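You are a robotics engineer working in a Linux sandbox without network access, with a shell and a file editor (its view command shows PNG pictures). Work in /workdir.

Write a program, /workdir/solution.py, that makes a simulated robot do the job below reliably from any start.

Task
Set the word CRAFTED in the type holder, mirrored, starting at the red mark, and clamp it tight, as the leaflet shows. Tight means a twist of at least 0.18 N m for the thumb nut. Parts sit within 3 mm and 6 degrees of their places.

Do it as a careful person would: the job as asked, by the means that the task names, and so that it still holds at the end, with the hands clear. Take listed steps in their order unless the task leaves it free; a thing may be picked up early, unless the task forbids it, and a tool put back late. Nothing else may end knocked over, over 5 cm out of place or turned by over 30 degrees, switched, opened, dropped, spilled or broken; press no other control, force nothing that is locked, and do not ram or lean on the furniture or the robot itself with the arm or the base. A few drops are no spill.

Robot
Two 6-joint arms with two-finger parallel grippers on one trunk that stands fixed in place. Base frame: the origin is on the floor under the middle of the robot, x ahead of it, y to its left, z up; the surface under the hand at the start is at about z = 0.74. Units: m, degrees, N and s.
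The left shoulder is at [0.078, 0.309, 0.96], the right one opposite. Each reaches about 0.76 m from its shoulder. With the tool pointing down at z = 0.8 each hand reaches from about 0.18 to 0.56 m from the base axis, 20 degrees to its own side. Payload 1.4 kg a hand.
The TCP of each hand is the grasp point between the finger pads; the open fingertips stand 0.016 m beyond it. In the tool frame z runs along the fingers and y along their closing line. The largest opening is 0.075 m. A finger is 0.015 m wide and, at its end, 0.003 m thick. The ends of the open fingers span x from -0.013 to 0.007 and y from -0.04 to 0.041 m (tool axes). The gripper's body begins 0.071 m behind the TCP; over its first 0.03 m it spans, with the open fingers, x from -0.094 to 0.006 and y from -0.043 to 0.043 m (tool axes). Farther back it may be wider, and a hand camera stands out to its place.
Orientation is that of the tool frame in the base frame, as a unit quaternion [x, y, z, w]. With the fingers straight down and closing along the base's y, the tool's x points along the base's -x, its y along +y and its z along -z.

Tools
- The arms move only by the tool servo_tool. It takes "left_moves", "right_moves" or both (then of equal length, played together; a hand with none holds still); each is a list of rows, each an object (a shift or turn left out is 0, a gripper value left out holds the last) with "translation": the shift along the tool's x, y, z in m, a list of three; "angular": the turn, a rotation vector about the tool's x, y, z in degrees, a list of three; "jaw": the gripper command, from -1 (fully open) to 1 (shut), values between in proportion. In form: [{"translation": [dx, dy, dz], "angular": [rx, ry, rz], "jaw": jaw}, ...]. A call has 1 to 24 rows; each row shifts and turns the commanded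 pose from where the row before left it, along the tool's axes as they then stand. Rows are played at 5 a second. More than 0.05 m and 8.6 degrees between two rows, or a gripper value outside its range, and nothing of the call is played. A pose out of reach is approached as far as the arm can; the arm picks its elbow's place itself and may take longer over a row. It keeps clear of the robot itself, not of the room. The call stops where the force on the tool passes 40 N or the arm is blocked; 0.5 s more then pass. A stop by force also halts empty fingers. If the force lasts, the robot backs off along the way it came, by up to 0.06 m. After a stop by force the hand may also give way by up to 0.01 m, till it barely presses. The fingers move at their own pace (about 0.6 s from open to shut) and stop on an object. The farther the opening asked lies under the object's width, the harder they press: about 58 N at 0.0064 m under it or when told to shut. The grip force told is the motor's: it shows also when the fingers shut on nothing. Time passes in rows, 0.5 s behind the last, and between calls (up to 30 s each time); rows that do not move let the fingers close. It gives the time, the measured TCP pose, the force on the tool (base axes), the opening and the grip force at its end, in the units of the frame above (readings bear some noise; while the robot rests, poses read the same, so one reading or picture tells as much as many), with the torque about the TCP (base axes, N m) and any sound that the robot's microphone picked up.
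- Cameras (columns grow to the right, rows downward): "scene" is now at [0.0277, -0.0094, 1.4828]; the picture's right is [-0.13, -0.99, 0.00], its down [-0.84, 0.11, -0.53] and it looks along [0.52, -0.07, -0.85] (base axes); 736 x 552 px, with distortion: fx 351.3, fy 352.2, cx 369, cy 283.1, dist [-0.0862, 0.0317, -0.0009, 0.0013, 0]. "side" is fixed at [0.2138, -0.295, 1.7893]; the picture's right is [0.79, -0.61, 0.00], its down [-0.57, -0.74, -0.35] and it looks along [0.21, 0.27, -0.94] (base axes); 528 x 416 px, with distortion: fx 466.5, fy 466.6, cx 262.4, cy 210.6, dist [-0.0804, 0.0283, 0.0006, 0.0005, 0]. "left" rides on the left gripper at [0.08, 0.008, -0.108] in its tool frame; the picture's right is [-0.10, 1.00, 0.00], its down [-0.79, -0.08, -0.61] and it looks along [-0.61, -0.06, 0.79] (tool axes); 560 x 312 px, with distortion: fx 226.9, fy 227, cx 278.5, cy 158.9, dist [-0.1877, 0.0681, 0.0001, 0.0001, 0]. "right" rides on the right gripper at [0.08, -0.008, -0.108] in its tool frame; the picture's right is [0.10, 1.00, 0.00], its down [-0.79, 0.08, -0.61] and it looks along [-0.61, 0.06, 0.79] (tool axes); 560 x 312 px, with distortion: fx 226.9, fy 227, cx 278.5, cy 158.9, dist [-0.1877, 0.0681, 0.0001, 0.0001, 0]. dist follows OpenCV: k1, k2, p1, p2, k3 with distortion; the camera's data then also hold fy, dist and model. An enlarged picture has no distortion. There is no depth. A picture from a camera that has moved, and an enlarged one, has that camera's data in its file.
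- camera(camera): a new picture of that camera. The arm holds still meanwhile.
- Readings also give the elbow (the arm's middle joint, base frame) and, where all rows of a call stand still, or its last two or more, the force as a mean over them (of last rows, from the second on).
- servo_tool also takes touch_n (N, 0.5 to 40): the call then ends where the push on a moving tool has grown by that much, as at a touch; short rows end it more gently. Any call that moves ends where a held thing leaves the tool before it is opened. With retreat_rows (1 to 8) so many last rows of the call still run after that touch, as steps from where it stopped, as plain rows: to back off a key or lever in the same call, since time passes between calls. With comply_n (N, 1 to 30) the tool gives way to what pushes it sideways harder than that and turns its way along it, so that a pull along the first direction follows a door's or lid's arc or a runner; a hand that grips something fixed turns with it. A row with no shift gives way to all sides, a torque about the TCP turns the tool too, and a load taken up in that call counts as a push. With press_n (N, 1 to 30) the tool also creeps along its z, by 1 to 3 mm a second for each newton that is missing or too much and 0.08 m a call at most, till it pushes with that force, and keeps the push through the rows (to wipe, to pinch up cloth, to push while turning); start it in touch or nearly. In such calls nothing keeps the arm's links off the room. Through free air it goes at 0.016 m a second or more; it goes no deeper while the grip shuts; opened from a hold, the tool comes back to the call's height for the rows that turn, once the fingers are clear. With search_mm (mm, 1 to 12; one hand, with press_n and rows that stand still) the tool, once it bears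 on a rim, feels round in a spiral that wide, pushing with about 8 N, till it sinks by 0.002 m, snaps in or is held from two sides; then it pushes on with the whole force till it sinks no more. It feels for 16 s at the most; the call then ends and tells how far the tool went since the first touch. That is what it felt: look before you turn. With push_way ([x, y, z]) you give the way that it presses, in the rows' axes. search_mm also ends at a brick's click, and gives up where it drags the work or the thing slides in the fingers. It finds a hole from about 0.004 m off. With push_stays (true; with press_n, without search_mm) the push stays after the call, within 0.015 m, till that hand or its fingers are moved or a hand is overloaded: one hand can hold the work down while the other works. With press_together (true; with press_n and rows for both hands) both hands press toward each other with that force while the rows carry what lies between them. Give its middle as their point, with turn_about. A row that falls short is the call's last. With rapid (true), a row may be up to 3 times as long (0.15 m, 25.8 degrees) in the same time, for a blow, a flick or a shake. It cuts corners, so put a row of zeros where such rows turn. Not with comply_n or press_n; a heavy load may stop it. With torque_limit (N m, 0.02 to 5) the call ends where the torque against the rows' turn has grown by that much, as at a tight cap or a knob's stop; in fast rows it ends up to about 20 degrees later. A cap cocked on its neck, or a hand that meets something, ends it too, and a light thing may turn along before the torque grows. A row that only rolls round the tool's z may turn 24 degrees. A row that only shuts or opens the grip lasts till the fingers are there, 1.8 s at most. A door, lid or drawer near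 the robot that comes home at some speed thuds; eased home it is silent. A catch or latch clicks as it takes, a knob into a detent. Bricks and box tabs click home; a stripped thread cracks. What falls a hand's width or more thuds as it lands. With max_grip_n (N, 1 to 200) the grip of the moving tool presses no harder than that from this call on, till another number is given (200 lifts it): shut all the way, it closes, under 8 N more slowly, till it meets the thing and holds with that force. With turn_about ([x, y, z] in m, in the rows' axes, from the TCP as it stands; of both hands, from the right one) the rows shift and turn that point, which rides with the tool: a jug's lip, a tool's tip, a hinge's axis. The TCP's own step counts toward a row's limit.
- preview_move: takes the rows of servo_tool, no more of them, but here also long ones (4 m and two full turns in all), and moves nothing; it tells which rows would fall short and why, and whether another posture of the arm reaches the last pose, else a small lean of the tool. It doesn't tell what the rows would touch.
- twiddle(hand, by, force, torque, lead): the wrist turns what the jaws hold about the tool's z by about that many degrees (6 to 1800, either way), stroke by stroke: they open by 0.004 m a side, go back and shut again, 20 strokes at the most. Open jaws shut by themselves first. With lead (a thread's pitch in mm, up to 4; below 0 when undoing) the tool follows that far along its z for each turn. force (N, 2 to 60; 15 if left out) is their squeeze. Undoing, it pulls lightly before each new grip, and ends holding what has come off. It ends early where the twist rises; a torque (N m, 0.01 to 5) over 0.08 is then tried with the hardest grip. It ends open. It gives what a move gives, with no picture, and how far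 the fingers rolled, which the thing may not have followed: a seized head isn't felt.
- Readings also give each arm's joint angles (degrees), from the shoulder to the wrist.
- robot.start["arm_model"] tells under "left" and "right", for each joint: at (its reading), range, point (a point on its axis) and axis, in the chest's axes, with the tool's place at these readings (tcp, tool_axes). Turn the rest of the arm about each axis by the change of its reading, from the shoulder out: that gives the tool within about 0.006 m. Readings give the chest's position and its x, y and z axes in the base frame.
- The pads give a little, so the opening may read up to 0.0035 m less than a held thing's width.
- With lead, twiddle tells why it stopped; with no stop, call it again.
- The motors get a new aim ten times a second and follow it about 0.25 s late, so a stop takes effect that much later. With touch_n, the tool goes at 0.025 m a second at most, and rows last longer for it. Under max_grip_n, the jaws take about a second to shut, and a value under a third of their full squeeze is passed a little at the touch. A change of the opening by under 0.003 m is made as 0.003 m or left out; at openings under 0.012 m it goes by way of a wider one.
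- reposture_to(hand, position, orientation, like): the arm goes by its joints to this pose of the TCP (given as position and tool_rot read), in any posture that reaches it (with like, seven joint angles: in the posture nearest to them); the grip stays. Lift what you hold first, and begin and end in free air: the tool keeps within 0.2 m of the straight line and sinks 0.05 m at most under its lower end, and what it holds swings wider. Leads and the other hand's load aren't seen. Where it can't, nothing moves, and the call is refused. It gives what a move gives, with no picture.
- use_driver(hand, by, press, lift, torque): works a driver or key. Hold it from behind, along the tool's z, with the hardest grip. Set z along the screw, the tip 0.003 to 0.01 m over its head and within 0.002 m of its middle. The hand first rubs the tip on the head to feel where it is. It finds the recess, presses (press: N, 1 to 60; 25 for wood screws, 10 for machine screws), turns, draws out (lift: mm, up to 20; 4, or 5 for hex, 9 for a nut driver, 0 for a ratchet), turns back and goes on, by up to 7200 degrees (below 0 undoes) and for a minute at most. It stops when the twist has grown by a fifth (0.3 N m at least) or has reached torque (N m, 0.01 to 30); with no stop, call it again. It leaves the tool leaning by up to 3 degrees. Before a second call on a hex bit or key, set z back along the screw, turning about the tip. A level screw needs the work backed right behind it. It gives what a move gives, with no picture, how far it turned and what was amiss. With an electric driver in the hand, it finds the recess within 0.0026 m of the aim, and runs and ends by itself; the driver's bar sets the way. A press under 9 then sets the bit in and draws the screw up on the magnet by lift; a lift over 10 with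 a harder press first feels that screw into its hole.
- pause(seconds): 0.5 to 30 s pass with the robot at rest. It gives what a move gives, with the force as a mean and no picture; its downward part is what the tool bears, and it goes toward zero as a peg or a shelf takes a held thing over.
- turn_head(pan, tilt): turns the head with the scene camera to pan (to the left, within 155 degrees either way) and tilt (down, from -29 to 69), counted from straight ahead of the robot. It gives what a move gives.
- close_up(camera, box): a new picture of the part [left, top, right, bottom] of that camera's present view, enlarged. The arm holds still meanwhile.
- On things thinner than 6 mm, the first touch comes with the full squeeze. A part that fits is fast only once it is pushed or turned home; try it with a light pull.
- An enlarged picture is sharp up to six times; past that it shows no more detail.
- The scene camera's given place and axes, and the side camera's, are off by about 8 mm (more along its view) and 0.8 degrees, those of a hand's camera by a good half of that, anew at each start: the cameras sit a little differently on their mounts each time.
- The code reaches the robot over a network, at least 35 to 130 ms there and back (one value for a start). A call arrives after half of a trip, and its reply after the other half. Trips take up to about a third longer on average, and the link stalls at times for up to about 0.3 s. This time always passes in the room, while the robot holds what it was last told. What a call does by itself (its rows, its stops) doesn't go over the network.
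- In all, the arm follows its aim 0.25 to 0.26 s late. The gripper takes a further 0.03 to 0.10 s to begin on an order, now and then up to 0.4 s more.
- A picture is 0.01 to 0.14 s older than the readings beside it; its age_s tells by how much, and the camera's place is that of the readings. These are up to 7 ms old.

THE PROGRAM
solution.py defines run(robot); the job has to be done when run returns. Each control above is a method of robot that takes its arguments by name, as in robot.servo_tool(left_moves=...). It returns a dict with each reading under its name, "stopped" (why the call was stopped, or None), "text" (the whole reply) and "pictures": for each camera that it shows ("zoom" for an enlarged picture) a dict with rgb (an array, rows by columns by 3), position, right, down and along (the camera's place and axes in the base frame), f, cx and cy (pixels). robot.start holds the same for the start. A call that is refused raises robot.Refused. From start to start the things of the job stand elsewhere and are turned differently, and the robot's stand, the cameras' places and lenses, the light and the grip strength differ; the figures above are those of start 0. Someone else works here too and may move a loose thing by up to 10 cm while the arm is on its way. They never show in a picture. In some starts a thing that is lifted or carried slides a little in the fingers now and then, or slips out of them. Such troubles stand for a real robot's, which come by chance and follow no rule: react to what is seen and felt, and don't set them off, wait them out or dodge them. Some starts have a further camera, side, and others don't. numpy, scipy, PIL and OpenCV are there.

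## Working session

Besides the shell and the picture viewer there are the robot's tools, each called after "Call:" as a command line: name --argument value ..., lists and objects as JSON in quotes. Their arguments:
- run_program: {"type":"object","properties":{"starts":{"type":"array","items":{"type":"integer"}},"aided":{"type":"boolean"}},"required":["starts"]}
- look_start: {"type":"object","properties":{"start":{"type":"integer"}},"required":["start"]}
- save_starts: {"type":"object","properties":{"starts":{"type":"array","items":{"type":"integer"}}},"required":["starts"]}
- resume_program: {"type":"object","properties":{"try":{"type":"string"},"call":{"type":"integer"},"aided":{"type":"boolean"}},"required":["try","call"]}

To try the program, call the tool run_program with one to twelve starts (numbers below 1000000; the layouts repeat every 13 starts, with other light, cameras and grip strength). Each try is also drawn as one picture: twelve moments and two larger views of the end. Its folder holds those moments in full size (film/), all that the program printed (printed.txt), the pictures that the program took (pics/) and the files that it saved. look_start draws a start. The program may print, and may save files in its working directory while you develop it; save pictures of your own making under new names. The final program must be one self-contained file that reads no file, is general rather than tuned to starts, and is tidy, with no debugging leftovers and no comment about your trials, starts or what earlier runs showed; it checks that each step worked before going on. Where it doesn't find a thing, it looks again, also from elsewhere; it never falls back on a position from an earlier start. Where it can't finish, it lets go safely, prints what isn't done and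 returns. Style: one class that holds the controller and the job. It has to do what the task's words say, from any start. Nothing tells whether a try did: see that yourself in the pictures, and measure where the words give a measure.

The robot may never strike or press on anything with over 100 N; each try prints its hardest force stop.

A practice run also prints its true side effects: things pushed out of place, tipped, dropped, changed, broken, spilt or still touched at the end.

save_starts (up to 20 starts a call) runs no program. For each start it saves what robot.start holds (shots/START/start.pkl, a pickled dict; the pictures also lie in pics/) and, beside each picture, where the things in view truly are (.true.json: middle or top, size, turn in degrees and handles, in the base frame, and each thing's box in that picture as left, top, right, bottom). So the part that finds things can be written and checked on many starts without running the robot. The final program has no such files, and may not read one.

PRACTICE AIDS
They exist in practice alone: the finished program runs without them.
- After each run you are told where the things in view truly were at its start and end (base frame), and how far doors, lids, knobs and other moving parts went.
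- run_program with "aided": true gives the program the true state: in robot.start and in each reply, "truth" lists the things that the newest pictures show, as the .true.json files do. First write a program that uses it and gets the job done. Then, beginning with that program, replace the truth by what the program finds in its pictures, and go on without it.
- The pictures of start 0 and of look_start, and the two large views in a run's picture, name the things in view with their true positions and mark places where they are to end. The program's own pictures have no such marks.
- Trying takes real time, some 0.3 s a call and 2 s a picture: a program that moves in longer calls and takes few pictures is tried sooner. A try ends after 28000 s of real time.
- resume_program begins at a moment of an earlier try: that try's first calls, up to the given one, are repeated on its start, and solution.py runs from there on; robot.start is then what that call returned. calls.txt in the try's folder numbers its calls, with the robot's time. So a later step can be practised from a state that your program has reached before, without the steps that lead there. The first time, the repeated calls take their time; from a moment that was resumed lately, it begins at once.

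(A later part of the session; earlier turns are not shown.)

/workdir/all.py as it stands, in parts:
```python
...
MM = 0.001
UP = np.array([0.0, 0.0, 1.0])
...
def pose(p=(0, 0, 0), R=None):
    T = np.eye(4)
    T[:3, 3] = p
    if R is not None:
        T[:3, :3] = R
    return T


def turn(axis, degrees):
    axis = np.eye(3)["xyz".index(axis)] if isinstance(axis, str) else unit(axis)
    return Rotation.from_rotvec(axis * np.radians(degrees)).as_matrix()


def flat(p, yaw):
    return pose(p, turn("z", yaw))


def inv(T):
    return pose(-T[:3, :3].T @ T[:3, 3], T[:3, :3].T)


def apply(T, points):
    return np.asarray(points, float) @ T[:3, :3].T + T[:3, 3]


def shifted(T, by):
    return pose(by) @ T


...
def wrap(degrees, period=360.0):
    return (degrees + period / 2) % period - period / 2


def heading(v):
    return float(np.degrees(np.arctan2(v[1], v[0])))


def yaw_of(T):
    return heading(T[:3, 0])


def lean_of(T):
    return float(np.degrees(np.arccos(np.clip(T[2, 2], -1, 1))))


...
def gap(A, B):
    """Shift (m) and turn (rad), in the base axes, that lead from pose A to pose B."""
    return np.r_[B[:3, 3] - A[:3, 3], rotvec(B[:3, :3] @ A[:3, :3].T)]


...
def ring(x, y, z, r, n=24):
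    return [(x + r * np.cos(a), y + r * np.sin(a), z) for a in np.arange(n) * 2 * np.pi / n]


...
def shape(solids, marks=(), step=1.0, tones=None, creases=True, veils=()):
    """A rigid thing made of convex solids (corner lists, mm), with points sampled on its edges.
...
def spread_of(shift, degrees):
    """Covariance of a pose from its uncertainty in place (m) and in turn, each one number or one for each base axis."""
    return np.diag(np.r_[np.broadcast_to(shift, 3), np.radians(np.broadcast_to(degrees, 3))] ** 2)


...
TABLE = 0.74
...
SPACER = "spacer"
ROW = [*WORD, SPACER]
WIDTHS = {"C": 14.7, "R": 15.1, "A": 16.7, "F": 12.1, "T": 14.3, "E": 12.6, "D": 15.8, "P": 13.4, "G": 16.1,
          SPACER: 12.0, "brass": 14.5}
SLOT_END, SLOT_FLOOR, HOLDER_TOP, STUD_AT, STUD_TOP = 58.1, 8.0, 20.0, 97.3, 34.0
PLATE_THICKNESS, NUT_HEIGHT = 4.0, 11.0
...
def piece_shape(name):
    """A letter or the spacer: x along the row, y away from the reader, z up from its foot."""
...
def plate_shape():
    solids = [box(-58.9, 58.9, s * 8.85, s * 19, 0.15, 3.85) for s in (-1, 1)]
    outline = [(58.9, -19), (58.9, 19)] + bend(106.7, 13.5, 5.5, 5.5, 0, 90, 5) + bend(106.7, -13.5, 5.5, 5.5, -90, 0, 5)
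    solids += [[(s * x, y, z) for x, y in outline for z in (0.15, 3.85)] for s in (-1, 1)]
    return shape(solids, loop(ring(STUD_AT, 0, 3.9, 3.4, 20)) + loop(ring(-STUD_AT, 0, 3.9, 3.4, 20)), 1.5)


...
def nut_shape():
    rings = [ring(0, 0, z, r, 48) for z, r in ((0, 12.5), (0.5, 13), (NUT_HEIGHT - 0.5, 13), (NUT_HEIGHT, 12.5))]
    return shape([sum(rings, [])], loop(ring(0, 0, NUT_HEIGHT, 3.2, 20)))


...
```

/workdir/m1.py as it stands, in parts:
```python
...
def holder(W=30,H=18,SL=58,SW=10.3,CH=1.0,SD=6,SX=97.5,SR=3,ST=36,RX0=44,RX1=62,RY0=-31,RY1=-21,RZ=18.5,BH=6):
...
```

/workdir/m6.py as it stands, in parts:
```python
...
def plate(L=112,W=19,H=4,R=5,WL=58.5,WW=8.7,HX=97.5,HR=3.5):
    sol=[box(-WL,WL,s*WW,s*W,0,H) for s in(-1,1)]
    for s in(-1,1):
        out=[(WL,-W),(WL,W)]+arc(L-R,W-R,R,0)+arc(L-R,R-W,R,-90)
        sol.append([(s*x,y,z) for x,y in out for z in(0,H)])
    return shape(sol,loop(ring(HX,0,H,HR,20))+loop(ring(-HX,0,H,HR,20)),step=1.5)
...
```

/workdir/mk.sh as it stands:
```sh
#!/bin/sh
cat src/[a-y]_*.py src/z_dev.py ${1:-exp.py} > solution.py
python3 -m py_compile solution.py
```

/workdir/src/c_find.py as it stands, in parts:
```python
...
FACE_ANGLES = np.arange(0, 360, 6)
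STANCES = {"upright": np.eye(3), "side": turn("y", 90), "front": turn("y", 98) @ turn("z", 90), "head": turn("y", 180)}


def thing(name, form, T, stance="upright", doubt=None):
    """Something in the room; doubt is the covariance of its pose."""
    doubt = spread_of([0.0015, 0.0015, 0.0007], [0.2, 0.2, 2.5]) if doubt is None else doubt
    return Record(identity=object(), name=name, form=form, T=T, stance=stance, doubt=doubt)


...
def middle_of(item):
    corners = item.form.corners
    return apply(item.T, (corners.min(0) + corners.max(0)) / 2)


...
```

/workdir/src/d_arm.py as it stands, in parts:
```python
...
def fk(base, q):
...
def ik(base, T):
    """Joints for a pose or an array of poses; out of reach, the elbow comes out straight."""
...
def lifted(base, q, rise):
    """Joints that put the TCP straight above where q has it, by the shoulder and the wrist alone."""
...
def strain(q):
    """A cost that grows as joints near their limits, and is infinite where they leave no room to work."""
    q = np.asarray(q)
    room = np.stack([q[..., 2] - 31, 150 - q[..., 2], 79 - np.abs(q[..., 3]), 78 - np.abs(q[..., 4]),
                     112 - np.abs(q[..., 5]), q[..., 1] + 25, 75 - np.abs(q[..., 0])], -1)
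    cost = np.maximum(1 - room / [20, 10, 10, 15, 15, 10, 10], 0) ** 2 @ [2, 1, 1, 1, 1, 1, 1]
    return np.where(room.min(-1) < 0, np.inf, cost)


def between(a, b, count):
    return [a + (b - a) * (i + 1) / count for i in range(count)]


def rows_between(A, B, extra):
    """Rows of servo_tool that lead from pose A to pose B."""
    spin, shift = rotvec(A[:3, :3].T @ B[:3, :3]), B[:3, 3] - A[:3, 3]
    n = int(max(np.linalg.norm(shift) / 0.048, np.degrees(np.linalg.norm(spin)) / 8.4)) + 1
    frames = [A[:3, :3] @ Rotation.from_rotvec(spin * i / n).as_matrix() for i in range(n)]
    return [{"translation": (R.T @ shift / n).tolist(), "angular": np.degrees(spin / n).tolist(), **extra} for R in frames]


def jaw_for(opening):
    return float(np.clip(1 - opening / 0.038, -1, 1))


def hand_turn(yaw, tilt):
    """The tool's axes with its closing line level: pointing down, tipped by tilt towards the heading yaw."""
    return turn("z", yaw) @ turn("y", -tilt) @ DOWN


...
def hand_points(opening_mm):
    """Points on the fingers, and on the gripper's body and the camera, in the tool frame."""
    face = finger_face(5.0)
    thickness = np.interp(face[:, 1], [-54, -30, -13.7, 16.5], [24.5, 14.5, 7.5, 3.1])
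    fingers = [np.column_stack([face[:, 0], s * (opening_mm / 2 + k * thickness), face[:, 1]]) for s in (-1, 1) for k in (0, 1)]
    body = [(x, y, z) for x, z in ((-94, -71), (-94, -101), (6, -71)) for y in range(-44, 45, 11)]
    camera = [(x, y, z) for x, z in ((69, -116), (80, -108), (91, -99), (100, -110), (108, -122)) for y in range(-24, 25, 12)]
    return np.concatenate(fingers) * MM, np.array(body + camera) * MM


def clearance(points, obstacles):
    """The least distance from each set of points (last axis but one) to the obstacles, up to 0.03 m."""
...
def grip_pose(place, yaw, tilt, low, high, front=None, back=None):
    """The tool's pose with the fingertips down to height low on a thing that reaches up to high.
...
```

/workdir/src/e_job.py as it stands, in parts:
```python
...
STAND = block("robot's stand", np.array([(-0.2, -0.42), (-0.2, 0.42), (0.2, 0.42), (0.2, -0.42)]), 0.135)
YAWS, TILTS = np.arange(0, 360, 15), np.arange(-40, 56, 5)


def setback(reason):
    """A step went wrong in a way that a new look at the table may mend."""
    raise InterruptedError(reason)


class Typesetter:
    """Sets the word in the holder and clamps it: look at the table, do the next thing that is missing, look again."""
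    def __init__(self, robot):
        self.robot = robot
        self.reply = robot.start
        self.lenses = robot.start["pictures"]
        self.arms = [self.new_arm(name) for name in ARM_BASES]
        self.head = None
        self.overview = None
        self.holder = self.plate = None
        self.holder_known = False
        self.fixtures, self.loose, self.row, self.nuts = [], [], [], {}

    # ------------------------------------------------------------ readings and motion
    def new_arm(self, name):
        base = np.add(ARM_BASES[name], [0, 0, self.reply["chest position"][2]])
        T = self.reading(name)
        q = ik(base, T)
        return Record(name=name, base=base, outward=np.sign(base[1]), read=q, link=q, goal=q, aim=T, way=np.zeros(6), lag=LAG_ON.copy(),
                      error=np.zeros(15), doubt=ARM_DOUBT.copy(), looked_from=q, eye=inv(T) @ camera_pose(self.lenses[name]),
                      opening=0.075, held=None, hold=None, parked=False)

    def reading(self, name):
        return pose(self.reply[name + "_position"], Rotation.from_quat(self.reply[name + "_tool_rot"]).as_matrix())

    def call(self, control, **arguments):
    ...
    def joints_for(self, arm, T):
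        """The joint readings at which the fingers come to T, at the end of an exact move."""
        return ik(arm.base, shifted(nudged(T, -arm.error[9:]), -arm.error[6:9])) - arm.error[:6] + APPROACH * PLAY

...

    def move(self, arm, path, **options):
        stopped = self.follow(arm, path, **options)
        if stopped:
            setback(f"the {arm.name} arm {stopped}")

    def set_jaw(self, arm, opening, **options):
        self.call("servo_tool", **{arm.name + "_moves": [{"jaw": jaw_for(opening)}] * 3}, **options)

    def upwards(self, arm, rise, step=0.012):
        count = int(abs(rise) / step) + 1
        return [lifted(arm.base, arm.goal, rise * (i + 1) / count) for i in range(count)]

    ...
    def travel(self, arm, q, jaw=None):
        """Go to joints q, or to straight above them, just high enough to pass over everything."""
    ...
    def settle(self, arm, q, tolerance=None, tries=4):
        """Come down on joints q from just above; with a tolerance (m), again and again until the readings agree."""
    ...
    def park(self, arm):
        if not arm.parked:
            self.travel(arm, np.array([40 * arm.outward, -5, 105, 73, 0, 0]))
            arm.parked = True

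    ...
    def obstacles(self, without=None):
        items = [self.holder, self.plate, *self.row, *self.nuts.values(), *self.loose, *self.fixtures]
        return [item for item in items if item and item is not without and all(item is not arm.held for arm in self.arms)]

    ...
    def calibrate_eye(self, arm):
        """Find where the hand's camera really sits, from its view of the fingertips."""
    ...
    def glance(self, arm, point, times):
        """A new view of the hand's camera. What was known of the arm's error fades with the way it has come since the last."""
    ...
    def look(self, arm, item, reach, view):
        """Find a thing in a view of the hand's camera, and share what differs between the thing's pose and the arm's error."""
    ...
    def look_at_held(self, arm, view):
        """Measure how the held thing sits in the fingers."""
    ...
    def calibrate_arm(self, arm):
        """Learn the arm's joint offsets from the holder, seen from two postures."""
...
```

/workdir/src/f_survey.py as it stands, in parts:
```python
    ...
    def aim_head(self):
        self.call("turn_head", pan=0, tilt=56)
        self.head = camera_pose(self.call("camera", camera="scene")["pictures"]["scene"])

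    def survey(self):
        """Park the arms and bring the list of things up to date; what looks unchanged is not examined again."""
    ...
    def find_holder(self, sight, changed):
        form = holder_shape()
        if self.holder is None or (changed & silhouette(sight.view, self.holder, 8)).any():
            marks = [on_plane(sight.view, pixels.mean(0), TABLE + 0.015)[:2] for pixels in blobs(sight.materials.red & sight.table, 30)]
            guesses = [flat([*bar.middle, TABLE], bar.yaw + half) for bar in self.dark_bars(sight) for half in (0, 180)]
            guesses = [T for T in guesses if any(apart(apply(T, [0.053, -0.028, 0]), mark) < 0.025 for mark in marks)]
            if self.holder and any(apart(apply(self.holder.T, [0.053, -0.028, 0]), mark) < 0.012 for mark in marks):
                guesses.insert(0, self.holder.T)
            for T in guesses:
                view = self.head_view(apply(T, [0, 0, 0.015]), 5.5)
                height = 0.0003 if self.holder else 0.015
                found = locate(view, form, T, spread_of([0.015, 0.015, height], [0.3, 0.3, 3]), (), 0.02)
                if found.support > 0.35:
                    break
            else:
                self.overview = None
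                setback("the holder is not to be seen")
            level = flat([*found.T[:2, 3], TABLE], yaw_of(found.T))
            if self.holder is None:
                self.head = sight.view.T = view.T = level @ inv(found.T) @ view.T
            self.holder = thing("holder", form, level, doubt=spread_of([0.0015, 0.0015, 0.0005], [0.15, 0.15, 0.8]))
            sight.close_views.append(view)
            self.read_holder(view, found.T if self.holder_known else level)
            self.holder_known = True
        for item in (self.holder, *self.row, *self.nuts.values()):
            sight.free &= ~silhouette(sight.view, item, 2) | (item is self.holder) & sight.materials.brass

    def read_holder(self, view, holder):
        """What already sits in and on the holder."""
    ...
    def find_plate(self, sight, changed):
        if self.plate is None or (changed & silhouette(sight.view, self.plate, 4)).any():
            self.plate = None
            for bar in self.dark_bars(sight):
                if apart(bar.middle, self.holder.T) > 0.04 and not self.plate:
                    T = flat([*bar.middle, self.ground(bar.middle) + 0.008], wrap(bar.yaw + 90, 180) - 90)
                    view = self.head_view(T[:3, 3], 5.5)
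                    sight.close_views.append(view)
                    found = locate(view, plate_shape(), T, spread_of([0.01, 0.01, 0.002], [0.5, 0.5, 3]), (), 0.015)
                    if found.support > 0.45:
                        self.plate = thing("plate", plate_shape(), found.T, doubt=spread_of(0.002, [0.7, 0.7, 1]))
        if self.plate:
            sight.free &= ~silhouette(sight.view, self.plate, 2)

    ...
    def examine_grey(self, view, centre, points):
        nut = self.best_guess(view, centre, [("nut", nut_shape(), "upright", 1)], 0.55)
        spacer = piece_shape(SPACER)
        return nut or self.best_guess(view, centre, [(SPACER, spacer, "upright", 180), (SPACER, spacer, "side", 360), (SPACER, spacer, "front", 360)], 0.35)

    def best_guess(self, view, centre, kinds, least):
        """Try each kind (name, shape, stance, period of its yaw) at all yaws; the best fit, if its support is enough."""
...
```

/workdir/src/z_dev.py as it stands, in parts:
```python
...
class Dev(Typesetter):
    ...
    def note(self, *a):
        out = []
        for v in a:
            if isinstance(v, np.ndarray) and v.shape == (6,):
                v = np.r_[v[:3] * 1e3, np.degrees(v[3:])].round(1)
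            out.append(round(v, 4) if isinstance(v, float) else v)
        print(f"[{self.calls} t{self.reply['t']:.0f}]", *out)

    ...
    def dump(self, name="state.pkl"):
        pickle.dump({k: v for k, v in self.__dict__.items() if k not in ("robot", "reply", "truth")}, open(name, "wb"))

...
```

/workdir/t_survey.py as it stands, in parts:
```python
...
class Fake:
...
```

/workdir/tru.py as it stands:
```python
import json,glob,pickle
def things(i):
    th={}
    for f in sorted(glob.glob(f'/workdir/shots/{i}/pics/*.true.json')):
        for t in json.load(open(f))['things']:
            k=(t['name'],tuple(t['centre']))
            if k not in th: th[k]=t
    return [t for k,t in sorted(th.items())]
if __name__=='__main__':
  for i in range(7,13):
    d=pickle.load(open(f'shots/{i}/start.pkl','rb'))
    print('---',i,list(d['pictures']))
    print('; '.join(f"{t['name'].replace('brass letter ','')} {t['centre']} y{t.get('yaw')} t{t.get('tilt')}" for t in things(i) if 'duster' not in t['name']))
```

```bash
cd /workdir && python3 - <<'EOF'
p='src/d_arm.py';s=open(p).read()
s=s.replace('''    camera = [(x, y, z) for x, z in ((69, -116), (80, -108), (91, -99), (100, -110), (108, -122)) for y in range(-24, 25, 12)]
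    return np.concatenate(fingers) * MM, np.array(body + camera) * MM''','''    camera = [(x, y, z) for x, z in ((69, -116), (80, -108), (91, -99), (100, -110), (108, -122)) for y in range(-24, 25, 12)]
    wrist = [point for z in (-140, -200) for point in ring(-44, 0, z, 40, 8)]
    return np.concatenate(fingers) * MM, np.array(body + camera + wrist) * MM''')
s=s.replace('''def hand_turn(yaw, tilt):''','''@lru_cache(1024)
def hand_turn(yaw, tilt):''')
s+='''

def bearing(item):
    """The heading that a thing's grips are counted from: towards its head if it lies, else its x."""
    return heading(item.T[:3, 2]) if item.stance in LYING else yaw_of(item.T)


def grip_on(item, swivel, tilt):
    """The tool's pose on a thing. Along the row, the pads stay clear of a piece's side that meets its neighbour."""
    corners, yaw = apply(item.T, item.form.corners), bearing(item) + swivel
    foot, top = corners[:, 2].min(), corners[:, 2].max()
    if item.stance in LYING:
        edge = {0: {"back": 0.0135}, 180: {"front": -0.0135}}.get(swivel)
        return grip_pose(item.T[:3, 3] if edge else middle_of(item), yaw, tilt, foot + 0.0035, top, **edge or {})
    if item.name not in WIDTHS:
        return grip_pose(middle_of(item), yaw, tilt, foot + (0.002 if item.name == "nut" else -0.0025), top)
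    side = (WIDTHS[item.name] / 2 - 1) * MM
    edge = {0: {"front": side}, 180: {"back": -side}}.get(swivel, {})
    return grip_pose(middle_of(item), yaw, tilt, foot + 0.0143, min(top, foot + 0.027), **edge)


def width_across(item, tool):
    """The least and the greatest width that the jaws may find on a thing."""
    corners = item.form.corners
    if item.name in WIDTHS:
        corners = corners[corners[:, 2] > 0.0125] if abs(item.T[:3, 2] @ tool[:3, 1]) < 0.1 else corners
    span = np.ptp(apply(item.T, corners) @ tool[:3, 1])
    square = item.name == "nut" or np.abs(item.T[:3, :3].T @ tool[:3, 1]).max() > 0.985
    doubt = 0.0025 * (item.name == "brass")
    return (span if square else 0.012) - doubt, span + doubt


def set_down_pose(form, hold, place, yaw, tilt):
    """The tool's pose that rests a held shape on the table at a place."""
    tool = pose(R=hand_turn(yaw, tilt))
    corners = apply(tool @ hold, form.corners)
    return shifted(tool, [*(place - corners.mean(0)[:2]), TABLE - corners[:, 2].min()])
'''
open(p,'w').write(s)
p='src/c_find.py';s=open(p).read()
s=s.replace('''"head": turn("y", 180)}
''','''"head": turn("y", 180)}
LYING = ("side", "front")
''')
open(p,'w').write(s)
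p='src/e_job.py';s=open(p).read()
s=s.replace('''YAWS, TILTS = np.arange(0, 360, 15), np.arange(-40, 56, 5)
''','''SWIVELS, TILTS = np.arange(0, 360, 15), np.arange(-40, 56, 5)
AWKWARD = 0.5 * ((TILTS - 15) / 35) ** 2
SPOTS = np.array([(x, y) for x in np.arange(0.29, 0.48, 0.03) for y in np.arange(-0.28, 0.29, 0.04)])
SPARE = 0.005


def spot_efforts(base):
    """How hard it is for an arm to work on the table, by spot, heading and tilt."""
    tools = np.array([[grip_pose((0, 0), yaw, tilt, TABLE + 0.012, TABLE + 0.027) for tilt in TILTS] for yaw in SWIVELS])
    return np.array([strain(ik(base - [*spot, 0], tools)) for spot in SPOTS]) + AWKWARD


def onward(efforts, ends):
    """The cost of going on from each spot and heading, given what each grip (arm, swivel, tilt) costs at its far end."""
    return np.min([(np.roll(efforts, -k, 2) + ends[:, None, None, k]).min((0, 3)) for k in range(len(SWIVELS))], 0) + 1.5
''')
s=s.replace('''        self.holder_known = False
        self.fixtures, self.loose, self.row, self.nuts = [], [], [], {}
''','''        self.fixtures, self.boards, self.loose, self.row = [], [], [], []
        self.nuts, self.tight = {}, []
        self.efforts = np.array([spot_efforts(arm.base) for arm in self.arms])
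''')
s=s.replace("opening=0.075, held=None, hold=None, parked=False)","opening=0.075, held=None, hold=None, parked=False, calibrated=False)")
s=s.replace('''    def move(self, arm, path, **options):''','''    def relax(self, arm):
        """Take the command back to where the hand is, so that it neither presses nor springs when the jaws open."""
        self.call("servo_tool", **{arm.name + "_moves": rows_between(arm.aim, self.reading(arm.name), {})})
        arm.goal, arm.aim, arm.way = ik(arm.base, here), here, np.zeros(6)

    def move(self, arm, path, **options):''').replace('''        self.call("servo_tool", **{arm.name + "_moves": rows_between(arm.aim, self.reading(arm.name), {})})
''','''        here = self.reading(arm.name)
        self.call("servo_tool", **{arm.name + "_moves": rows_between(arm.aim, here, {})})
''')
open(p,'w').write(s)
EOF
cat > src/g_plan.py <<'EOF'

    # ------------------------------------------------------------ planning

    def tightness(self, tools, opening, item):
        """A cost for each of some tool poses that grows as the hand nears other things, and is infinite where it would touch them."""
        fingers, body = (tools[:, None, :3, 3] + points @ tools[:, :3, :3].transpose(0, 2, 1) for points in hand_points(round(opening / MM)))
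        others = self.obstacles(item) + [STAND]
        room = np.minimum(clearance(fingers, others), np.minimum(clearance(body, others), body[..., 2].min(1) - TABLE) - 0.005)
        return np.where(room < 0.001, np.inf, 2 * np.maximum(1 - room / 0.008, 0) ** 2)

    def reach_cost(self, arm, tools):
        nominal = tools.copy()
        nominal[..., :3, 3] -= arm.error[6:9]
        return strain(ik(arm.base, nominal) - arm.error[:6])

    def grip_costs(self, item, swivels, spare, without):
        """What it costs each arm to have its hand on a thing, by swivel and tilt."""
        costs = np.full((len(self.arms), len(SWIVELS), len(TILTS)), np.inf)
        for k in np.flatnonzero(np.isin(SWIVELS, swivels)):
            tools = np.array([grip_on(item, SWIVELS[k], tilt) for tilt in TILTS])
            costs[:, k] = [self.reach_cost(arm, tools) + AWKWARD for arm in self.arms]
            able = np.isfinite(costs[:, k]).any(0)
            costs[:, k, able] += self.tightness(tools[able], width_across(item, tools[0])[1] + 2 * spare, without)
        return costs

    def crowding(self, item):
        """How little room there is around each spot."""
        others = self.obstacles(item)
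        near, far = (clearance(np.array([ring(*spot, TABLE + 0.003, radius, 12) for spot in SPOTS]), others) for radius in (0.02, 0.065))
        return np.where(near < 0.02, np.inf, 1 - far / 0.03)

    def plan(self, item, goal):
        """The next move that brings a thing towards its goal: straight there, or first to a free spot, turned or set upright."""
        swivels = SWIVELS if item.name == "nut" else (0, 180)
        turns = swivels if item.name in ("nut", "plate", SPACER) else (0,)
        ends = self.grip_costs(thing(item.name, item.form, goal), swivels, 0.0, item)
        twins = np.array([np.roll(ends, -int(angle / 15), 1) for angle in turns])
        picks = self.grip_costs(item, (0, 180) if item.name == "plate" else SWIVELS, SPARE, item)
        if item.name != "nut":
            picks += (np.abs(wrap(SWIVELS, 90)) > 0)[:, None] * (2 + np.abs(wrap(SWIVELS, 90)) / 15)[:, None]
        direct = picks + twins
        twin, a, k, j = np.unravel_index(direct.argmin(), direct.shape)
        limit = direct.min() if item.stance == "upright" else np.inf
        detour = None if item.name == "plate" else self.plan_detour(item, picks, twins.min(0), limit)
        if detour or not np.isfinite(limit):
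            return detour
        item.T = item.T @ flat((0, 0, 0), -turns[twin])
        return Record(arm=self.arms[a], grip=inv(item.T) @ grip_on(item, (SWIVELS[k] + turns[twin]) % 360, TILTS[j]), spot=None)

    def plan_detour(self, item, picks, ends, limit):
        """The best move to a free spot, if it and what must follow cost less than limit."""
        efforts = self.efforts + self.crowding(item)[:, None, None]
        then = onward(efforts, ends)
        options = [(picks, TILTS, then)]
        if item.stance != "upright":
            then = np.minimum(then, then.min() + 4)
            then = np.roll(then + np.roll(then, 12, 1), 6 * (item.stance == "front"), 1) / 2
            swing, allowed = min(lean_of(item.T), 98), 20 if item.stance == "front" else 12
            options, rightings = [], np.full_like(picks, np.inf)
            for k, sign in ((0, 1), (12, -1)):
                tilts = np.clip(np.round((TILTS + sign * swing) / 5).astype(int) * 5, -35, 45)
                lean = np.abs(TILTS + sign * swing - tilts)
                extra = np.full(picks.shape[1:], np.inf)
                extra[k] = np.where(lean > allowed, np.inf, 1.5 * (lean / allowed) ** 2)
                options.append((picks + extra, tilts, then))
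                rest = (efforts + then[..., None]).min((1, 2))[:, np.searchsorted(TILTS, tilts)]
                rightings = np.minimum(rightings, extra + rest[:, None])
            options.append((picks, TILTS, onward(efforts, rightings)))
        best = None
        for takes, tilts, then in options:
            a, k, j = np.nonzero(np.isfinite(takes))
            yaw = (k[:, None] + np.arange(len(SWIVELS))) % len(SWIVELS)
            total = takes[a, k, j][:, None, None] + efforts[a[:, None], :, yaw, np.searchsorted(TILTS, tilts[j])[:, None]] + then.T
            for index in np.argsort(total, None)[:1500]:
                n, y, spot = np.unravel_index(index, total.shape)
                if total[n, y, spot] >= limit:
                    break
                grip = inv(item.T) @ grip_on(item, SWIVELS[k[n]], TILTS[j[n]])
                tool = set_down_pose(item.form, inv(grip), SPOTS[spot], SWIVELS[yaw[n, y]], tilts[j[n]])
                cost = total[n, y, spot] + self.tightness(tool[None], width_across(item, item.T @ grip)[1] + 2 * SPARE, item)[0]
                if cost < limit:
                    best, limit = Record(arm=self.arms[a[n]], grip=grip, spot=tool, cost=cost), cost
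        return best

    def plan_strokes(self, nut):
        """The arm, tilt and headings of the widest stroke that turns a nut on its stud."""
        best = None
        for arm in self.arms:
            yaws = heading(nut.T[:3, 3] - arm.base) + np.arange(90, -91, -5)
            for tilt in range(10, 41, 5):
                tools = np.array([self.stroke_pose(nut, yaw, tilt) for yaw in yaws])
                cost = self.reach_cost(arm, tools) + 0.5 * self.tightness(tools, 0.042, nut)
                for run in np.split(np.arange(len(yaws)), np.flatnonzero(np.diff(cost < 1.5)) + 1):
                    merit = len(run) - 0.2 * abs(tilt - 15) - 4 * cost[run].mean()
                    if len(run) > 8 and cost[run[0]] < 1.5 and (best is None or merit > best.merit):
                        best = Record(arm=arm, tilt=tilt, first=yaws[run[0]], last=yaws[run[-1]], merit=merit)
        return best

    def stroke_pose(self, nut, yaw, tilt):
        return grip_pose(nut.T[:3, 3], yaw, tilt, nut.T[2, 3] + 0.004, nut.T[2, 3] + NUT_HEIGHT * MM)
EOF
git mv 2>/dev/null; mv src/g_hands.py src/h_hands.py
cat > src/h_hands.py <<'EOF'

    # ------------------------------------------------------------ taking and putting

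    def take(self, arm, item, grip):
        """Pick a thing up; grip is the tool's pose in the thing's frame."""
        least, most = width_across(item, item.T @ grip)
        self.travel(arm, self.joints_for(arm, item.T @ grip), jaw=jaw_for(most + 2 * SPARE))
        if not self.look(arm, item, 0.018, self.glance(arm, middle_of(item), 1.5 if item.name == "plate" else 2.4)):
            setback(f"the {item.name} isn't where it was")
        for _ in range(4):
            self.settle(arm, self.joints_for(arm, item.T @ grip))
            if not self.look(arm, item, 0.005, self.glance(arm, middle_of(item), 1.5 if item.name == "plate" else 3.5)):
                setback(f"the {item.name} isn't between the fingers")
            miss = gap(item.T @ grip, self.tool(arm))[:3]
            if abs(miss[2]) < 0.0013 and np.linalg.norm(miss) < 0.002:
                break
        self.set_jaw(arm, 0, max_grip_n=40)
        if not least - 0.004 < arm.opening < most + 0.001:
            setback(f"the grip on the {item.name} is wrong")
        arm.held, arm.hold = item, inv(self.tool(arm)) @ item.T
        arm.hold[1, 3] -= (inv(self.tool(arm)) @ [*middle_of(item), 1])[1]
        self.loose = [other for other in self.loose if other is not item]
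        self.relax(arm)
        self.move(arm, self.upwards(arm, 0.02, 0.005))
        if arm.opening < least - 0.004:
            setback(f"the {item.name} slipped out")

    def lower(self, arm, depth):
        """Go down by depth and a little more; gives how much of the depth is left, below 0 if nothing bears the hand."""
        start = fk(arm.base, arm.read)[2, 3]
        self.move(arm, self.upwards(arm, -depth - 0.008, 0.003))
        return depth - (start - fk(arm.base, arm.read)[2, 3])

    def let_go(self, arm):
        self.relax(arm)
        self.set_jaw(arm, min(arm.opening + 2 * SPARE, 0.075))
        arm.held = None
        self.move(arm, self.upwards(arm, 0.03, 0.006))

    def set_down(self, arm, tool):
        """Rest the held thing on the table, with the tool at about this pose."""
        self.travel(arm, self.joints_for(arm, tool))
        self.settle(arm, lifted(arm.base, self.joints_for(arm, tool), 0.008))
        if self.lower(arm, 0.008) < -0.005:
            self.lower(arm, 0.0)
        self.let_go(arm)

    def offset(self, arm, place):
        """The held thing's pose as seen from its place in the holder."""
        return inv(self.holder.T @ place) @ self.tool(arm) @ arm.hold

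    def sight_place(self, arm, place):
        """Measure the holder and the held thing in one picture."""
        view = self.glance(arm, (self.tool(arm) @ arm.hold)[:3, 3], 1.3 if arm.held.name == "plate" else 2.0)
        if not self.look_at_held(arm, view):
            setback(f"the {arm.held.name} isn't in the fingers as it should be")
        if not self.look(arm, self.holder, 0.008, view):
            setback("the holder isn't where it was")

    def line_up(self, arm, place, height, tolerance):
        """Hold the thing at a height over its place in the holder, within a tolerance along and across the slot."""
        marks = np.array([(-0.097, 0, 0), (0.097, 0, 0)]) * (arm.held.name == "plate")
        for attempt in range(8):
            self.settle(arm, self.joints_for(arm, shifted(self.holder.T @ place, height * UP) @ inv(arm.hold)), 0.8 * min(tolerance))
            self.sight_place(arm, place)
            miss = (apply(self.offset(arm, place), marks) - marks)[:, :2]
            self.note("line_up", arm.held.name, (miss * 1e3).round(1).tolist(), gap(pose(), self.offset(arm, place)))
            if np.all(np.abs(miss) < np.multiply(tolerance, 1 + 0.12 * attempt)):
                return
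        setback(f"the {arm.held.name} doesn't line up")

    def slide(self, arm, by):
        """Lead the held piece along the slot towards the red mark."""
        self.relax(arm)
        tool = self.tool(arm)
        start = self.joints_for(arm, tool) - arm.read
        steps = between(np.zeros(3), self.holder.T[:3, 0] * by - 0.001 * UP, int(by / 0.002) + 1)
        self.move(arm, [self.joints_for(arm, shifted(tool, step)) - start for step in steps])

    def set_piece(self, arm, place):
        """Lower the held piece into the slot beside the last one and slide it up to that."""
        name = arm.held.name
        for _ in range(3):
            if name == SPACER:
                self.line_up(arm, place, 0.033, (0.001, 0.0015))
            self.line_up(arm, place, 0.015, (0.001 if name == SPACER else 0.003, 0.0009))
            self.lower(arm, self.offset(arm, place)[2, 3])
            self.sight_place(arm, place)
            self.note("lowered", gap(pose(), self.offset(arm, place)))
            if self.offset(arm, place)[2, 3] < 0.002:
                self.slide(arm, self.packed(name)[0, 3] - (place @ self.offset(arm, place))[0, 3] + 0.006)
                self.sight_place(arm, place)
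                self.note("slid", gap(pose(), self.offset(arm, self.packed(name))))
                return self.let_go(arm)
        setback(f"the {name} doesn't go into the slot")

    def packed(self, name):
        """A piece's pose in the holder when the row is pushed up to the red mark."""
        before = sum(WIDTHS[other] for other in ROW[:ROW.index(name)])
        return pose(np.array([SLOT_END - before - WIDTHS[name] / 2, 0, SLOT_FLOOR]) * MM)

    def entry(self, name):
        """Where in the holder a piece is lowered: some way from the last one, as far as there is room."""
        edge = apply(inv(self.holder.T), self.row[-1].T[:3, 3])[0] / MM - WIDTHS[self.row[-1].name] / 2 if self.row else SLOT_END
        return pose(np.array([max(edge - 6 - WIDTHS[name] / 2, (edge - SLOT_END) / 2), 0, SLOT_FLOOR]) * MM)

    def advance(self, item, place, finish):
        """Make one move with a thing: to its place in the holder, where finish sets it, or else to a free spot."""
        move = self.plan(item, self.holder.T @ place)
        if move is None:
            setback(f"no hand can get at the {item.name}")
        arm = move.arm
        self.note("advance", item.name, item.stance, arm.name, "direct" if move.spot is None else move.spot[:2, 3].round(2), self.joints_for(arm, item.T @ move.grip).round().tolist())
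        self.prepare(arm)
        self.take(arm, item, move.grip)
        if move.spot is not None:
            return self.set_down(arm, move.spot)
        self.travel(arm, self.joints_for(arm, self.holder.T @ place @ inv(arm.hold)))
        self.sight_place(arm, place)
        finish(arm, place)

    def prepare(self, arm):
        """Clear the way for an arm, and measure it before its first work."""
        for other in self.arms:
            if other is not arm:
                self.park(other)
        if not arm.calibrated:
            self.calibrate_eye(arm)
            self.calibrate_arm(arm)
            arm.calibrated = True
EOF
python3 - <<'EOF'
p='/workdir/src/f_survey.py';s=open(p).read()
s=s.replace('''            if self.holder is None:
                self.head = sight.view.T = view.T = level @ inv(found.T) @ view.T
''','''            if self.holder is None:
                self.head = sight.view.T = view.T = level @ inv(found.T) @ view.T
                found.T = level
''').replace('''            self.read_holder(view, found.T if self.holder_known else level)
            self.holder_known = True
''','''            self.read_holder(view, found.T)
''')
s=s.replace('''        nut = self.best_guess(view, centre, [("nut", nut_shape(), "upright", 1)], 0.55)
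        spacer = piece_shape(SPACER)
        return nut or self.best_guess(view, centre, [(SPACER, spacer, "upright", 180), (SPACER, spacer, "side", 360), (SPACER, spacer, "front", 360)], 0.35)
''','''        nut = self.best_guess(view, centre, [("nut", nut_shape(), "upright", 1)], 0.35)
        if nut and nut.support > 0.55:
            return nut
        kinds = [(SPACER, piece_shape(SPACER), stance, 180 if stance == "upright" else 360) for stance in ("upright", *LYING)]
        return self.best_guess(view, centre, kinds, nut.support + 0.1 if nut else 0.4) or nut
''')
open(p,'w').write(s)
EOF
cat > t_plan.py <<'EOF'
from dev import *
from tru import things
from t_survey import Fake
def world(st):
    r=Fake(st);J=Typesetter(r);J.park=lambda a:None;J.aim_head();J.survey();J.note=lambda *a:None
    return J
def show(J,item,place,out):
    for step in range(4):
        t0=time.time();m=J.plan(item,J.holder.T@place)
        if m is None: out.append(f'{item.name}:NONE');return
        T=item.T@m.grip; q=J.joints_for(m.arm,T); tilt=np.degrees(np.arcsin(-T[2,0]))
        sw=wrap(heading(-T[:3,0])-bearing(item))
        if m.spot is None:
            q2=J.joints_for(m.arm,J.holder.T@place@m.grip)
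            out.append(f"{item.name}:{m.arm.name[0]}t{tilt:.0f}e{q[2]:.0f}/{q2[2]:.0f}");break
        out.append(f"{item.name}{'' if item.stance=='upright' else '_'+item.stance}>{m.arm.name[0]}s{sw:.0f}t{tilt:.0f}/{np.degrees(np.arcsin(-m.spot[2,0])):.0f}e{q[2]:.0f}c{m.cost:.0f}")
        T=m.spot@inv(m.grip)
        if lean_of(T)<30:
            item.T=flat([*T[:2,3],TABLE],yaw_of(T));item.stance='upright'
        else: item.T=T
    J.loose=[o for o in J.loose if o is not item]
if __name__=='__main__':
  for st in map(int,sys.argv[1:]):
    J=world(st);out=[];t0=time.time()
    for name in ROW:
        c=[i for i in J.loose if i.name==name] or [i for i in J.loose if i.name=='brass']
        it=c[0];it.name=name;it.form=piece_shape(name)
        show(J,it,J.entry(name),out)
        J.row.append(thing(name,piece_shape(name),J.holder.T@J.packed(name)))
    show(J,J.plate,pose([0,0,0.025]),out); J.plate.T=J.holder.T@pose([0,0,0.02])
    for side,nut in zip((-1,1),[i for i in J.loose if i.name=='nut']):
        place=pose([side*STUD_AT*MM,0,0.0315]);show(J,nut,place,out)
        nut.T=J.holder.T@pose([side*STUD_AT*MM,0,0.024]);J.nuts[side]=nut
        s=J.plan_strokes(nut);out.append(s and f"[{s.arm.name[0]} t{s.tilt} {s.first-s.last:.0f}]" or '[NONE]')
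    print(st,round(time.time()-t0),' '.join(out))
EOF
python3 t_plan.py 0 3 5 6 7 8 9 10 11 12
```

```text
0 2 C:lt40e104/45 R>ls-180t30/30e46c3 R:rt15e115/73 A:lt35e104/46 F>ls-90t35/35e47c3 F:rt15e99/66 T>ls-90t15/15e56c3 T:rt15e77/62 E:lt30e119/53 D:lt30e46/55 spacer:rt30e49/70 plate:rt15e51/67 nut:rt20e124/50 [l t15 180] nut:rt15e93/82 [r t15 180]
3 2 C_front>ls-180t15/15e72c6 C_front>ls-180t50/-35e115c5 C:rt15e93/70 R:NONE A:rt5e92/67 F:rt35e54/73 T:rt20e50/54 E:rt30e58/70 D>ls0t30/30e47c3 D:rt15e51/62 spacer:rt15e108/59 plate:rt35e43/73 nut:rt15e85/53 [r t15 180] nut:rt15e79/70 [r t15 180]
5 2 C>ls180t15/15e58c3 C:rt15e69/78 R>ls-180t30/30e47c3 R:rt15e133/76 A:rt15e97/75 F>ls0t25/25e49c3 F:rt15e131/72 T:lt50e83/52 E_side>ls180t50/-35e143c5 E>ls90t15/15e136c3 E:rt-0e103/50 D>rs0t45/45e38c4 D:rt10e88/59 spacer>rs-90t45/45e35c5 spacer:rt-0e54/40 plate:rt15e49/72 nut:rt15e106/54 [r t15 180] nut:rt15e90/81 [r t15 180]
6 2 C>ls-90t15/15e64c3 C:rt15e59/63 R>ls90t35/35e58c3 R:rt15e76/60 A>ls0t15/15e83c3 A:rt15e70/57 F>ls75t45/45e46c6 F:rt15e130/53 T_side>ls0t15/15e51c6 T_side>ls0t-40/45e80c4 T:rt20e72/55 E:lt40e130/46 D>ls-90t50/50e37c6 D:rt25e114/55 spacer:rt40e49/68 plate:rt20e43/59 nut:rt25e93/53 [l t30 140] nut:rt15e89/67 [r t15 180]
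7 2 C>ls90t15/15e78c3 C:rt15e98/64 R>ls90t35/35e56c3 R>rs-90t15/15e99c3 R>rs-90t15/15e98c3 R:rt15e107/62 A:rt30e48/71 F>ls180t45/45e48c3 F:rt15e136/55 T_front>ls-15t25/25e55c9 T_front>rs0t-40/45e133c5 T:rt15e95/51 E>ls-180t15/15e91c3 E:rt20e101/54 D>ls-180t50/50e41c4 D:rt20e106/50 spacer:rt40e62/69 plate:rt20e45/60 nut:rt25e113/52 [l t35 150] nut:rt15e90/68 [r t15 180]
8 2 C:lt40e111/48 R_side>ls0t30/30e50c6 R_side>rs-180t50/-35e121c5 R:rt25e91/48 A:lt35e115/48 F>ls90t20/20e50c3 F:lt35e110/51 T:lt25e52/41 E:lt30e140/52 D:lt25e70/49 spacer:lt35e46/59 plate:rt30e49/46 nut:lt15e52/52 [l t15 180] nut:rt15e92/52 [r t15 180]
9 2 C>ls90t15/15e63c3 C:rt25e84/54 R:lt35e97/48 A_side>ls0t10/10e104c6 A_side>rs-180t50/-35e95c5 A:lt-15e91/48 F:lt35e48/54 T>ls90t15/15e66c3 T:lt30e139/51 E:lt25e124/50 D:lt25e41/52 spacer:rt40e138/45 plate:rt30e56/49 nut:lt15e74/55 [l t15 180] nut:rt15e94/52 [r t15 180]
10 2 C>ls-90t15/15e66c3 C:rt20e67/86 R_head>ls90t30/30e50c7 R_head>ls90t15/15e82c6 R_head>rs-90t15/15e79c6 R_head>rs180t15/15e118c6 A:rt5e55/83 F:rt20e55/74 T:lt50e95/53 E:rt45e45/89 D>ls-90t50/50e46c4 D:rt20e121/81 spacer:rt25e47/82 plate:rt25e48/85 nut:rt15e123/64 [r t15 180] nut:rt15e86/85 [r t15 180]
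11 2 C_side>ls0t20/20e70c6 C_side>rs-180t50/-35e110c4 C:rt15e101/76 R:lt30e86/45 A:rt35e56/83 F:lt35e52/68 T>ls-90t15/15e72c3 T:rt15e117/67 E:lt20e93/53 D>ls-180t40/40e47c3 D:rt15e122/62 spacer:lt30e49/76 plate:NONE nut:rt15e113/51 [l t15 180] nut:rt15e88/79 [r t15 180]
12 2 C>ls0t15/15e63c3 C:rt-0e103/52 R:lt45e54/42 A>ls-180t15/15e62c3 A:rt15e99/61 F>rs105t45/45e47c6 F:rt15e100/57 T>ls-90t15/15e56c3 T:rt20e93/60 E:lt35e87/45 D:lt40e39/56 spacer:rt20e111/50 plate:rt25e47/67 nut:rt20e108/46 [l t30 150] nut:rt15e88/70 [r t15 180]
```

```bash
cd /workdir && python3 - <<'EOF'
p='src/d_arm.py';s=open(p).read()
s=s.replace("return grip_pose(middle_of(item), yaw, tilt, foot + 0.0143, min(top, foot + 0.027), **edge)","return grip_pose(middle_of(item), yaw, tilt, foot + np.interp(tilt, [45, 55], [0.0143, 0.0193]), min(top, foot + 0.027), **edge)")
open(p,'w').write(s)
EOF
cat > t1.py <<'EOF'
from t_plan import *
np.set_printoptions(precision=1)
J=world(11);print(J.plate.T[:3,3]*1e3,yaw_of(J.plate.T),J.holder.T[:3,3]*1e3,yaw_of(J.holder.T))
for it in (J.plate,thing('plate',plate_shape(),J.holder.T@pose([0,0,0.025]))):
    c=J.grip_costs(it,(0,180),0.005,J.plate);print(c[1,[0,12]])
    for sw in (0,180): print([ik(J.arms[1].base,grip_on(it,sw,t))[[2,5]].round().tolist() for t in (-20,0,20,40)])
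EOF
python3 t1.py; python3 t_plan.py 3; python3 - <<'EOF'
import sys; sys.path.insert(0,'/workdir')
from tru import things
import numpy as np
for i in range(13):
    T=things(i)
    f=lambda n:[(t['centre'][:2],t['yaw']) for t in T if t['name']==n]
    far=max([(round(min(np.hypot(t['centre'][0]-.06,t['centre'][1]-s) for s in(.3,-.3)),3),t['name'][-6:],t['tilt']) for t in T if 'brass' in t['name'] or 'spacer' in t['name']])
    print(i,f('type holder'),f('clamp plate'),far)
EOF
```

```text
[ 573.5 -323.   750.4] -89.59544049024238 [479.7 -68.2 740. ] -83.43587939808351
[[inf inf inf inf inf inf inf inf inf inf inf inf inf inf inf inf inf inf inf inf]
 [inf inf inf inf inf inf inf inf inf inf inf inf inf inf inf inf inf inf inf inf]]
[[24.0, 76.0], [43.0, 82.0], [47.0, 89.0], [40.0, 98.0]]
[[41.0, -82.0], [46.0, -88.0], [43.0, -95.0], [14.0, -105.0]]
[[2.1 1.9 1.7 1.6 1.5 1.4 1.4 1.4 1.5 1.6 1.8 inf inf inf inf inf inf inf inf inf]
 [inf inf inf inf inf inf 1.6 1.1 1.  0.9 0.9 0.9 0.9 0.9 1.  1.1 1.1 1.3 1.4 1.5]]
[[82.0, 101.0], [73.0, 107.0], [56.0, 116.0], [14.0, 128.0]]
[[14.0, -56.0], [56.0, -63.0], [73.0, -69.0], [83.0, -73.0]]
3 2 C_front>ls-180t15/15e72c6 C_front>ls-180t50/-35e115c5 C:rt15e56/70 R:NONE A:rt5e92/67 F:rt35e54/73 T:rt20e50/54 E:rt30e58/70 D>ls0t30/30e47c3 D:rt15e137/62 spacer:rt15e108/59 plate:rt35e43/73 nut:rt15e85/53 [r t15 180] nut:rt15e79/70 [r t15 180]
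0 [([0.501, -0.076], -95.0)] [([0.575, -0.335], -90.0)] (np.float64(0.62), 'tter f', 0)
1 [([0.515, -0.08], -90.0)] [([0.574, -0.335], -90.0)] (np.float64(0.69), 'tter r', 0)
2 [([0.503, 0.021], -91.0)] [([0.575, -0.235], -90.0)] (np.float64(0.631), 'tter r', 0)
3 [([0.524, -0.179], -91.0)] [([0.575, -0.436], -89.0)] (np.float64(0.702), 'tter r', 0)
4 [([0.491, -0.081], -81.0)] [([0.575, -0.365], -99.0)] (np.float64(0.647), 'spacer', 0)
5 [([0.512, -0.127], -93.0)] [([0.572, -0.387], -89.0)] (np.float64(0.671), 'spacer', 0)
6 [([0.519, -0.082], -92.0)] [([0.575, -0.335], -90.0)] (np.float64(0.682), 'tter d', 0)
7 [([0.515, -0.08], -90.0)] [([0.572, -0.346], -92.0)] (np.float64(0.671), 'tter d', 0)
8 [([0.536, 0.023], -94.0)] [([0.574, -0.257], -85.0)] (np.float64(0.594), 'tter r', 90)
9 [([0.54, 0.021], -95.0)] [([0.576, -0.25], -89.0)] (np.float64(0.633), 'tter f', 0)
10 [([0.497, -0.175], -90.0)] [([0.575, -0.435], -90.0)] (np.float64(0.663), 'tter d', 0)
11 [([0.48, -0.08], -83.0)] [([0.575, -0.335], -90.0)] (np.float64(0.619), 'tter d', 0)
12 [([0.505, -0.083], -91.0)] [([0.571, -0.348], -85.0)] (np.float64(0.648), 'tter f', 0)
```

Call:
save_starts --starts '[16,24]'

```text
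shots/16: start.pkl, pics/000_scene.true.json, pics/000_right.true.json, pics/000_left.true.json, pics/000_side.true.json
shots/24: start.pkl, pics/000_scene.true.json, pics/000_right.true.json, pics/000_left.true.json, pics/000_side.true.json
```

```bash
cd /workdir && cat > t1.py <<'EOF'
from t_plan import *
np.set_printoptions(precision=1)
for st in (3,16,11,24): print(st,[(t['name'][-6:],t['centre'][:2],t.get('yaw')) for t in things(st) if t['name'][-6:] in('tter r','holder','tter c',' plate')])
J=world(3);it=[i for i in J.loose if i.name=='R'][0];print(it.T[:3,3]*1e3,yaw_of(it.T))
arm=J.arms[0]
for sw in (225,240,255,270):
    for t in (50,55,58):
        T=grip_on(it,sw,t);f,b=(apply(T,p) for p in hand_points(30))
        print(sw,t,ik(arm.base,T),[(o.name,round(float(clearance(b[None],[o])[0])*1e3,1)) for o in J.obstacles(it) if clearance(b[None],[o])[0]<0.012],(b[:,2].min()-TABLE)*1e3)
EOF
python3 t1.py
```

```text
3 [('tter c', [0.523, 0.205], 2.0), ('tter r', [0.738, 0.117], 106.0), (' plate', [0.575, -0.436], -89.0), ('holder', [0.524, -0.179], -91.0)]
16 [('tter c', [0.523, 0.205], 2.0), ('tter r', [0.738, 0.117], 106.0), (' plate', [0.575, -0.436], -89.0), ('holder', [0.524, -0.179], -91.0)]
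11 [('tter c', [0.553, 0.305], 80.0), ('tter r', [0.557, 0.229], 34.0), (' plate', [0.575, -0.335], -90.0), ('holder', [0.48, -0.08], -83.0)]
24 [('tter c', [0.553, 0.306], 80.0), ('tter r', [0.557, 0.229], 34.0), (' plate', [0.575, -0.335], -90.0), ('holder', [0.48, -0.08], -83.0)]
[740.7 103.  740. ] 105.92889327408021
225 50 [-13.9  90.1  13.8  27.2 -11.6   9.9] [] 24.009057831301806
225 55 [-13.6  87.5  21.9  16.6 -12.6   9. ] [('board', 7.0)] 12.97808126159028
225 58 [-13.4  81.8  35.8   5.3 -13.2   8.4] [('board', 0.6)] 4.3446770161389425
240 50 [-16.5  90.2  13.8  26.1   1.9  -1.6] [] 24.009057831301806
240 55 [-16.5  83.5  30.4  11.1   2.   -1.4] [('board', 7.0)] 12.97808126159028
240 58 [-16.6  79.7  40.4   1.9   2.1  -1.3] [('board', -1.7)] 4.3446770161389425
255 50 [-19.   90.   13.8  28.   15.2 -13.1] [] 24.009057831301806
255 55 [-19.4  91.4  13.8  21.6  16.6 -12. ] [('board', 7.0)] 12.97808126159028
255 58 [-19.7  83.8  31.6   8.3  17.4 -11.3] [('board', -1.7)] 4.3446770161389425
270 50 [-21.3  89.5  13.8  33.2  27.6 -26. ] [('D', -1.9)] 24.009057831301806
270 55 [-22.   90.8  13.8  27.   30.2 -24.1] [('D', -2.1), ('board', 7.0)] 12.97808126159028
270 58 [-22.4  91.9  13.8  22.9  31.7 -22.7] [('D', 1.2), ('board', -1.7)] 4.3446770161389425
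```

```bash
cd /workdir && python3 - <<'EOF'
p='src/d_arm.py';s=open(p).read()
s=s.replace("q[..., 2] - 31,","q[..., 2] - 26,").replace("/ [20, 10, 10, 15, 15, 10, 10], 0) ** 2 @ [2, 1, 1, 1, 1, 1, 1]","/ [25, 10, 10, 15, 15, 10, 10], 0) ** 2 @ [3.5, 1, 1, 1, 1, 1, 1]")
open(p,'w').write(s)
p='src/f_survey.py';s=open(p).read()
s=s.replace("spread_of([0.01, 0.01, 0.002], [0.5, 0.5, 3]), (), 0.015)","spread_of([0.01, 0.01, 0.0001], [0.1, 0.1, 3]), (), 0.015)")
open(p,'w').write(s)
p='src/g_plan.py';s=open(p).read()
s=s.replace('''        detour = None if item.name == "plate" else self.plan_detour(item, picks, twins.min(0), limit)
''','''        detour = None if item.name == "plate" else self.plan_detour(item, picks, twins.min(0), limit - 2 * self.detours)
''')
open(p,'w').write(s)
p='src/e_job.py';s=open(p).read()
s=s.replace("        self.nuts, self.tight = {}, []\n","        self.nuts, self.tight = {}, []\n        self.detours = 0\n")
open(p,'w').write(s)
p='src/h_hands.py';s=open(p).read()
s=s.replace('''        if move.spot is not None:
            return self.set_down(arm, move.spot)
''','''        self.detours = self.detours + 1 if move.spot is not None else 0
        if move.spot is not None:
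            return self.set_down(arm, move.spot)
''')
s=s.replace("        self.prepare(arm)\n        self.take","        self.take")
s=s[:s.index("    def prepare(")].rstrip()+"\n"
open(p,'w').write(s)
EOF
cat > exp.py <<'EOF'


def run(robot):
    J = Dev(robot)
    J.aim_head(); J.survey()
    for arm in J.arms:
        J.calibrate_eye(arm); J.calibrate_arm(arm); J.park(arm)
    for step in range(16):
        try:
            J.survey()
            J.note("row", [(i.name, round(float(apply(inv(J.holder.T @ J.packed(i.name)), i.T[:3, 3])[0]) * 1e3, 1)) for i in J.row[-2:]], [i.name for i in J.loose])
            J.dump(f"s{J.calls}.pkl")
            if len(J.row) == 8:
                break
            name = ROW[len(J.row)]
            item = [i for i in J.loose if i.name == name][0]
            J.advance(item, J.entry(name), J.set_piece)
        except InterruptedError as e:
            J.note("SETBACK", e)
            break
EOF
./mk.sh
```

```text
(no output)
```

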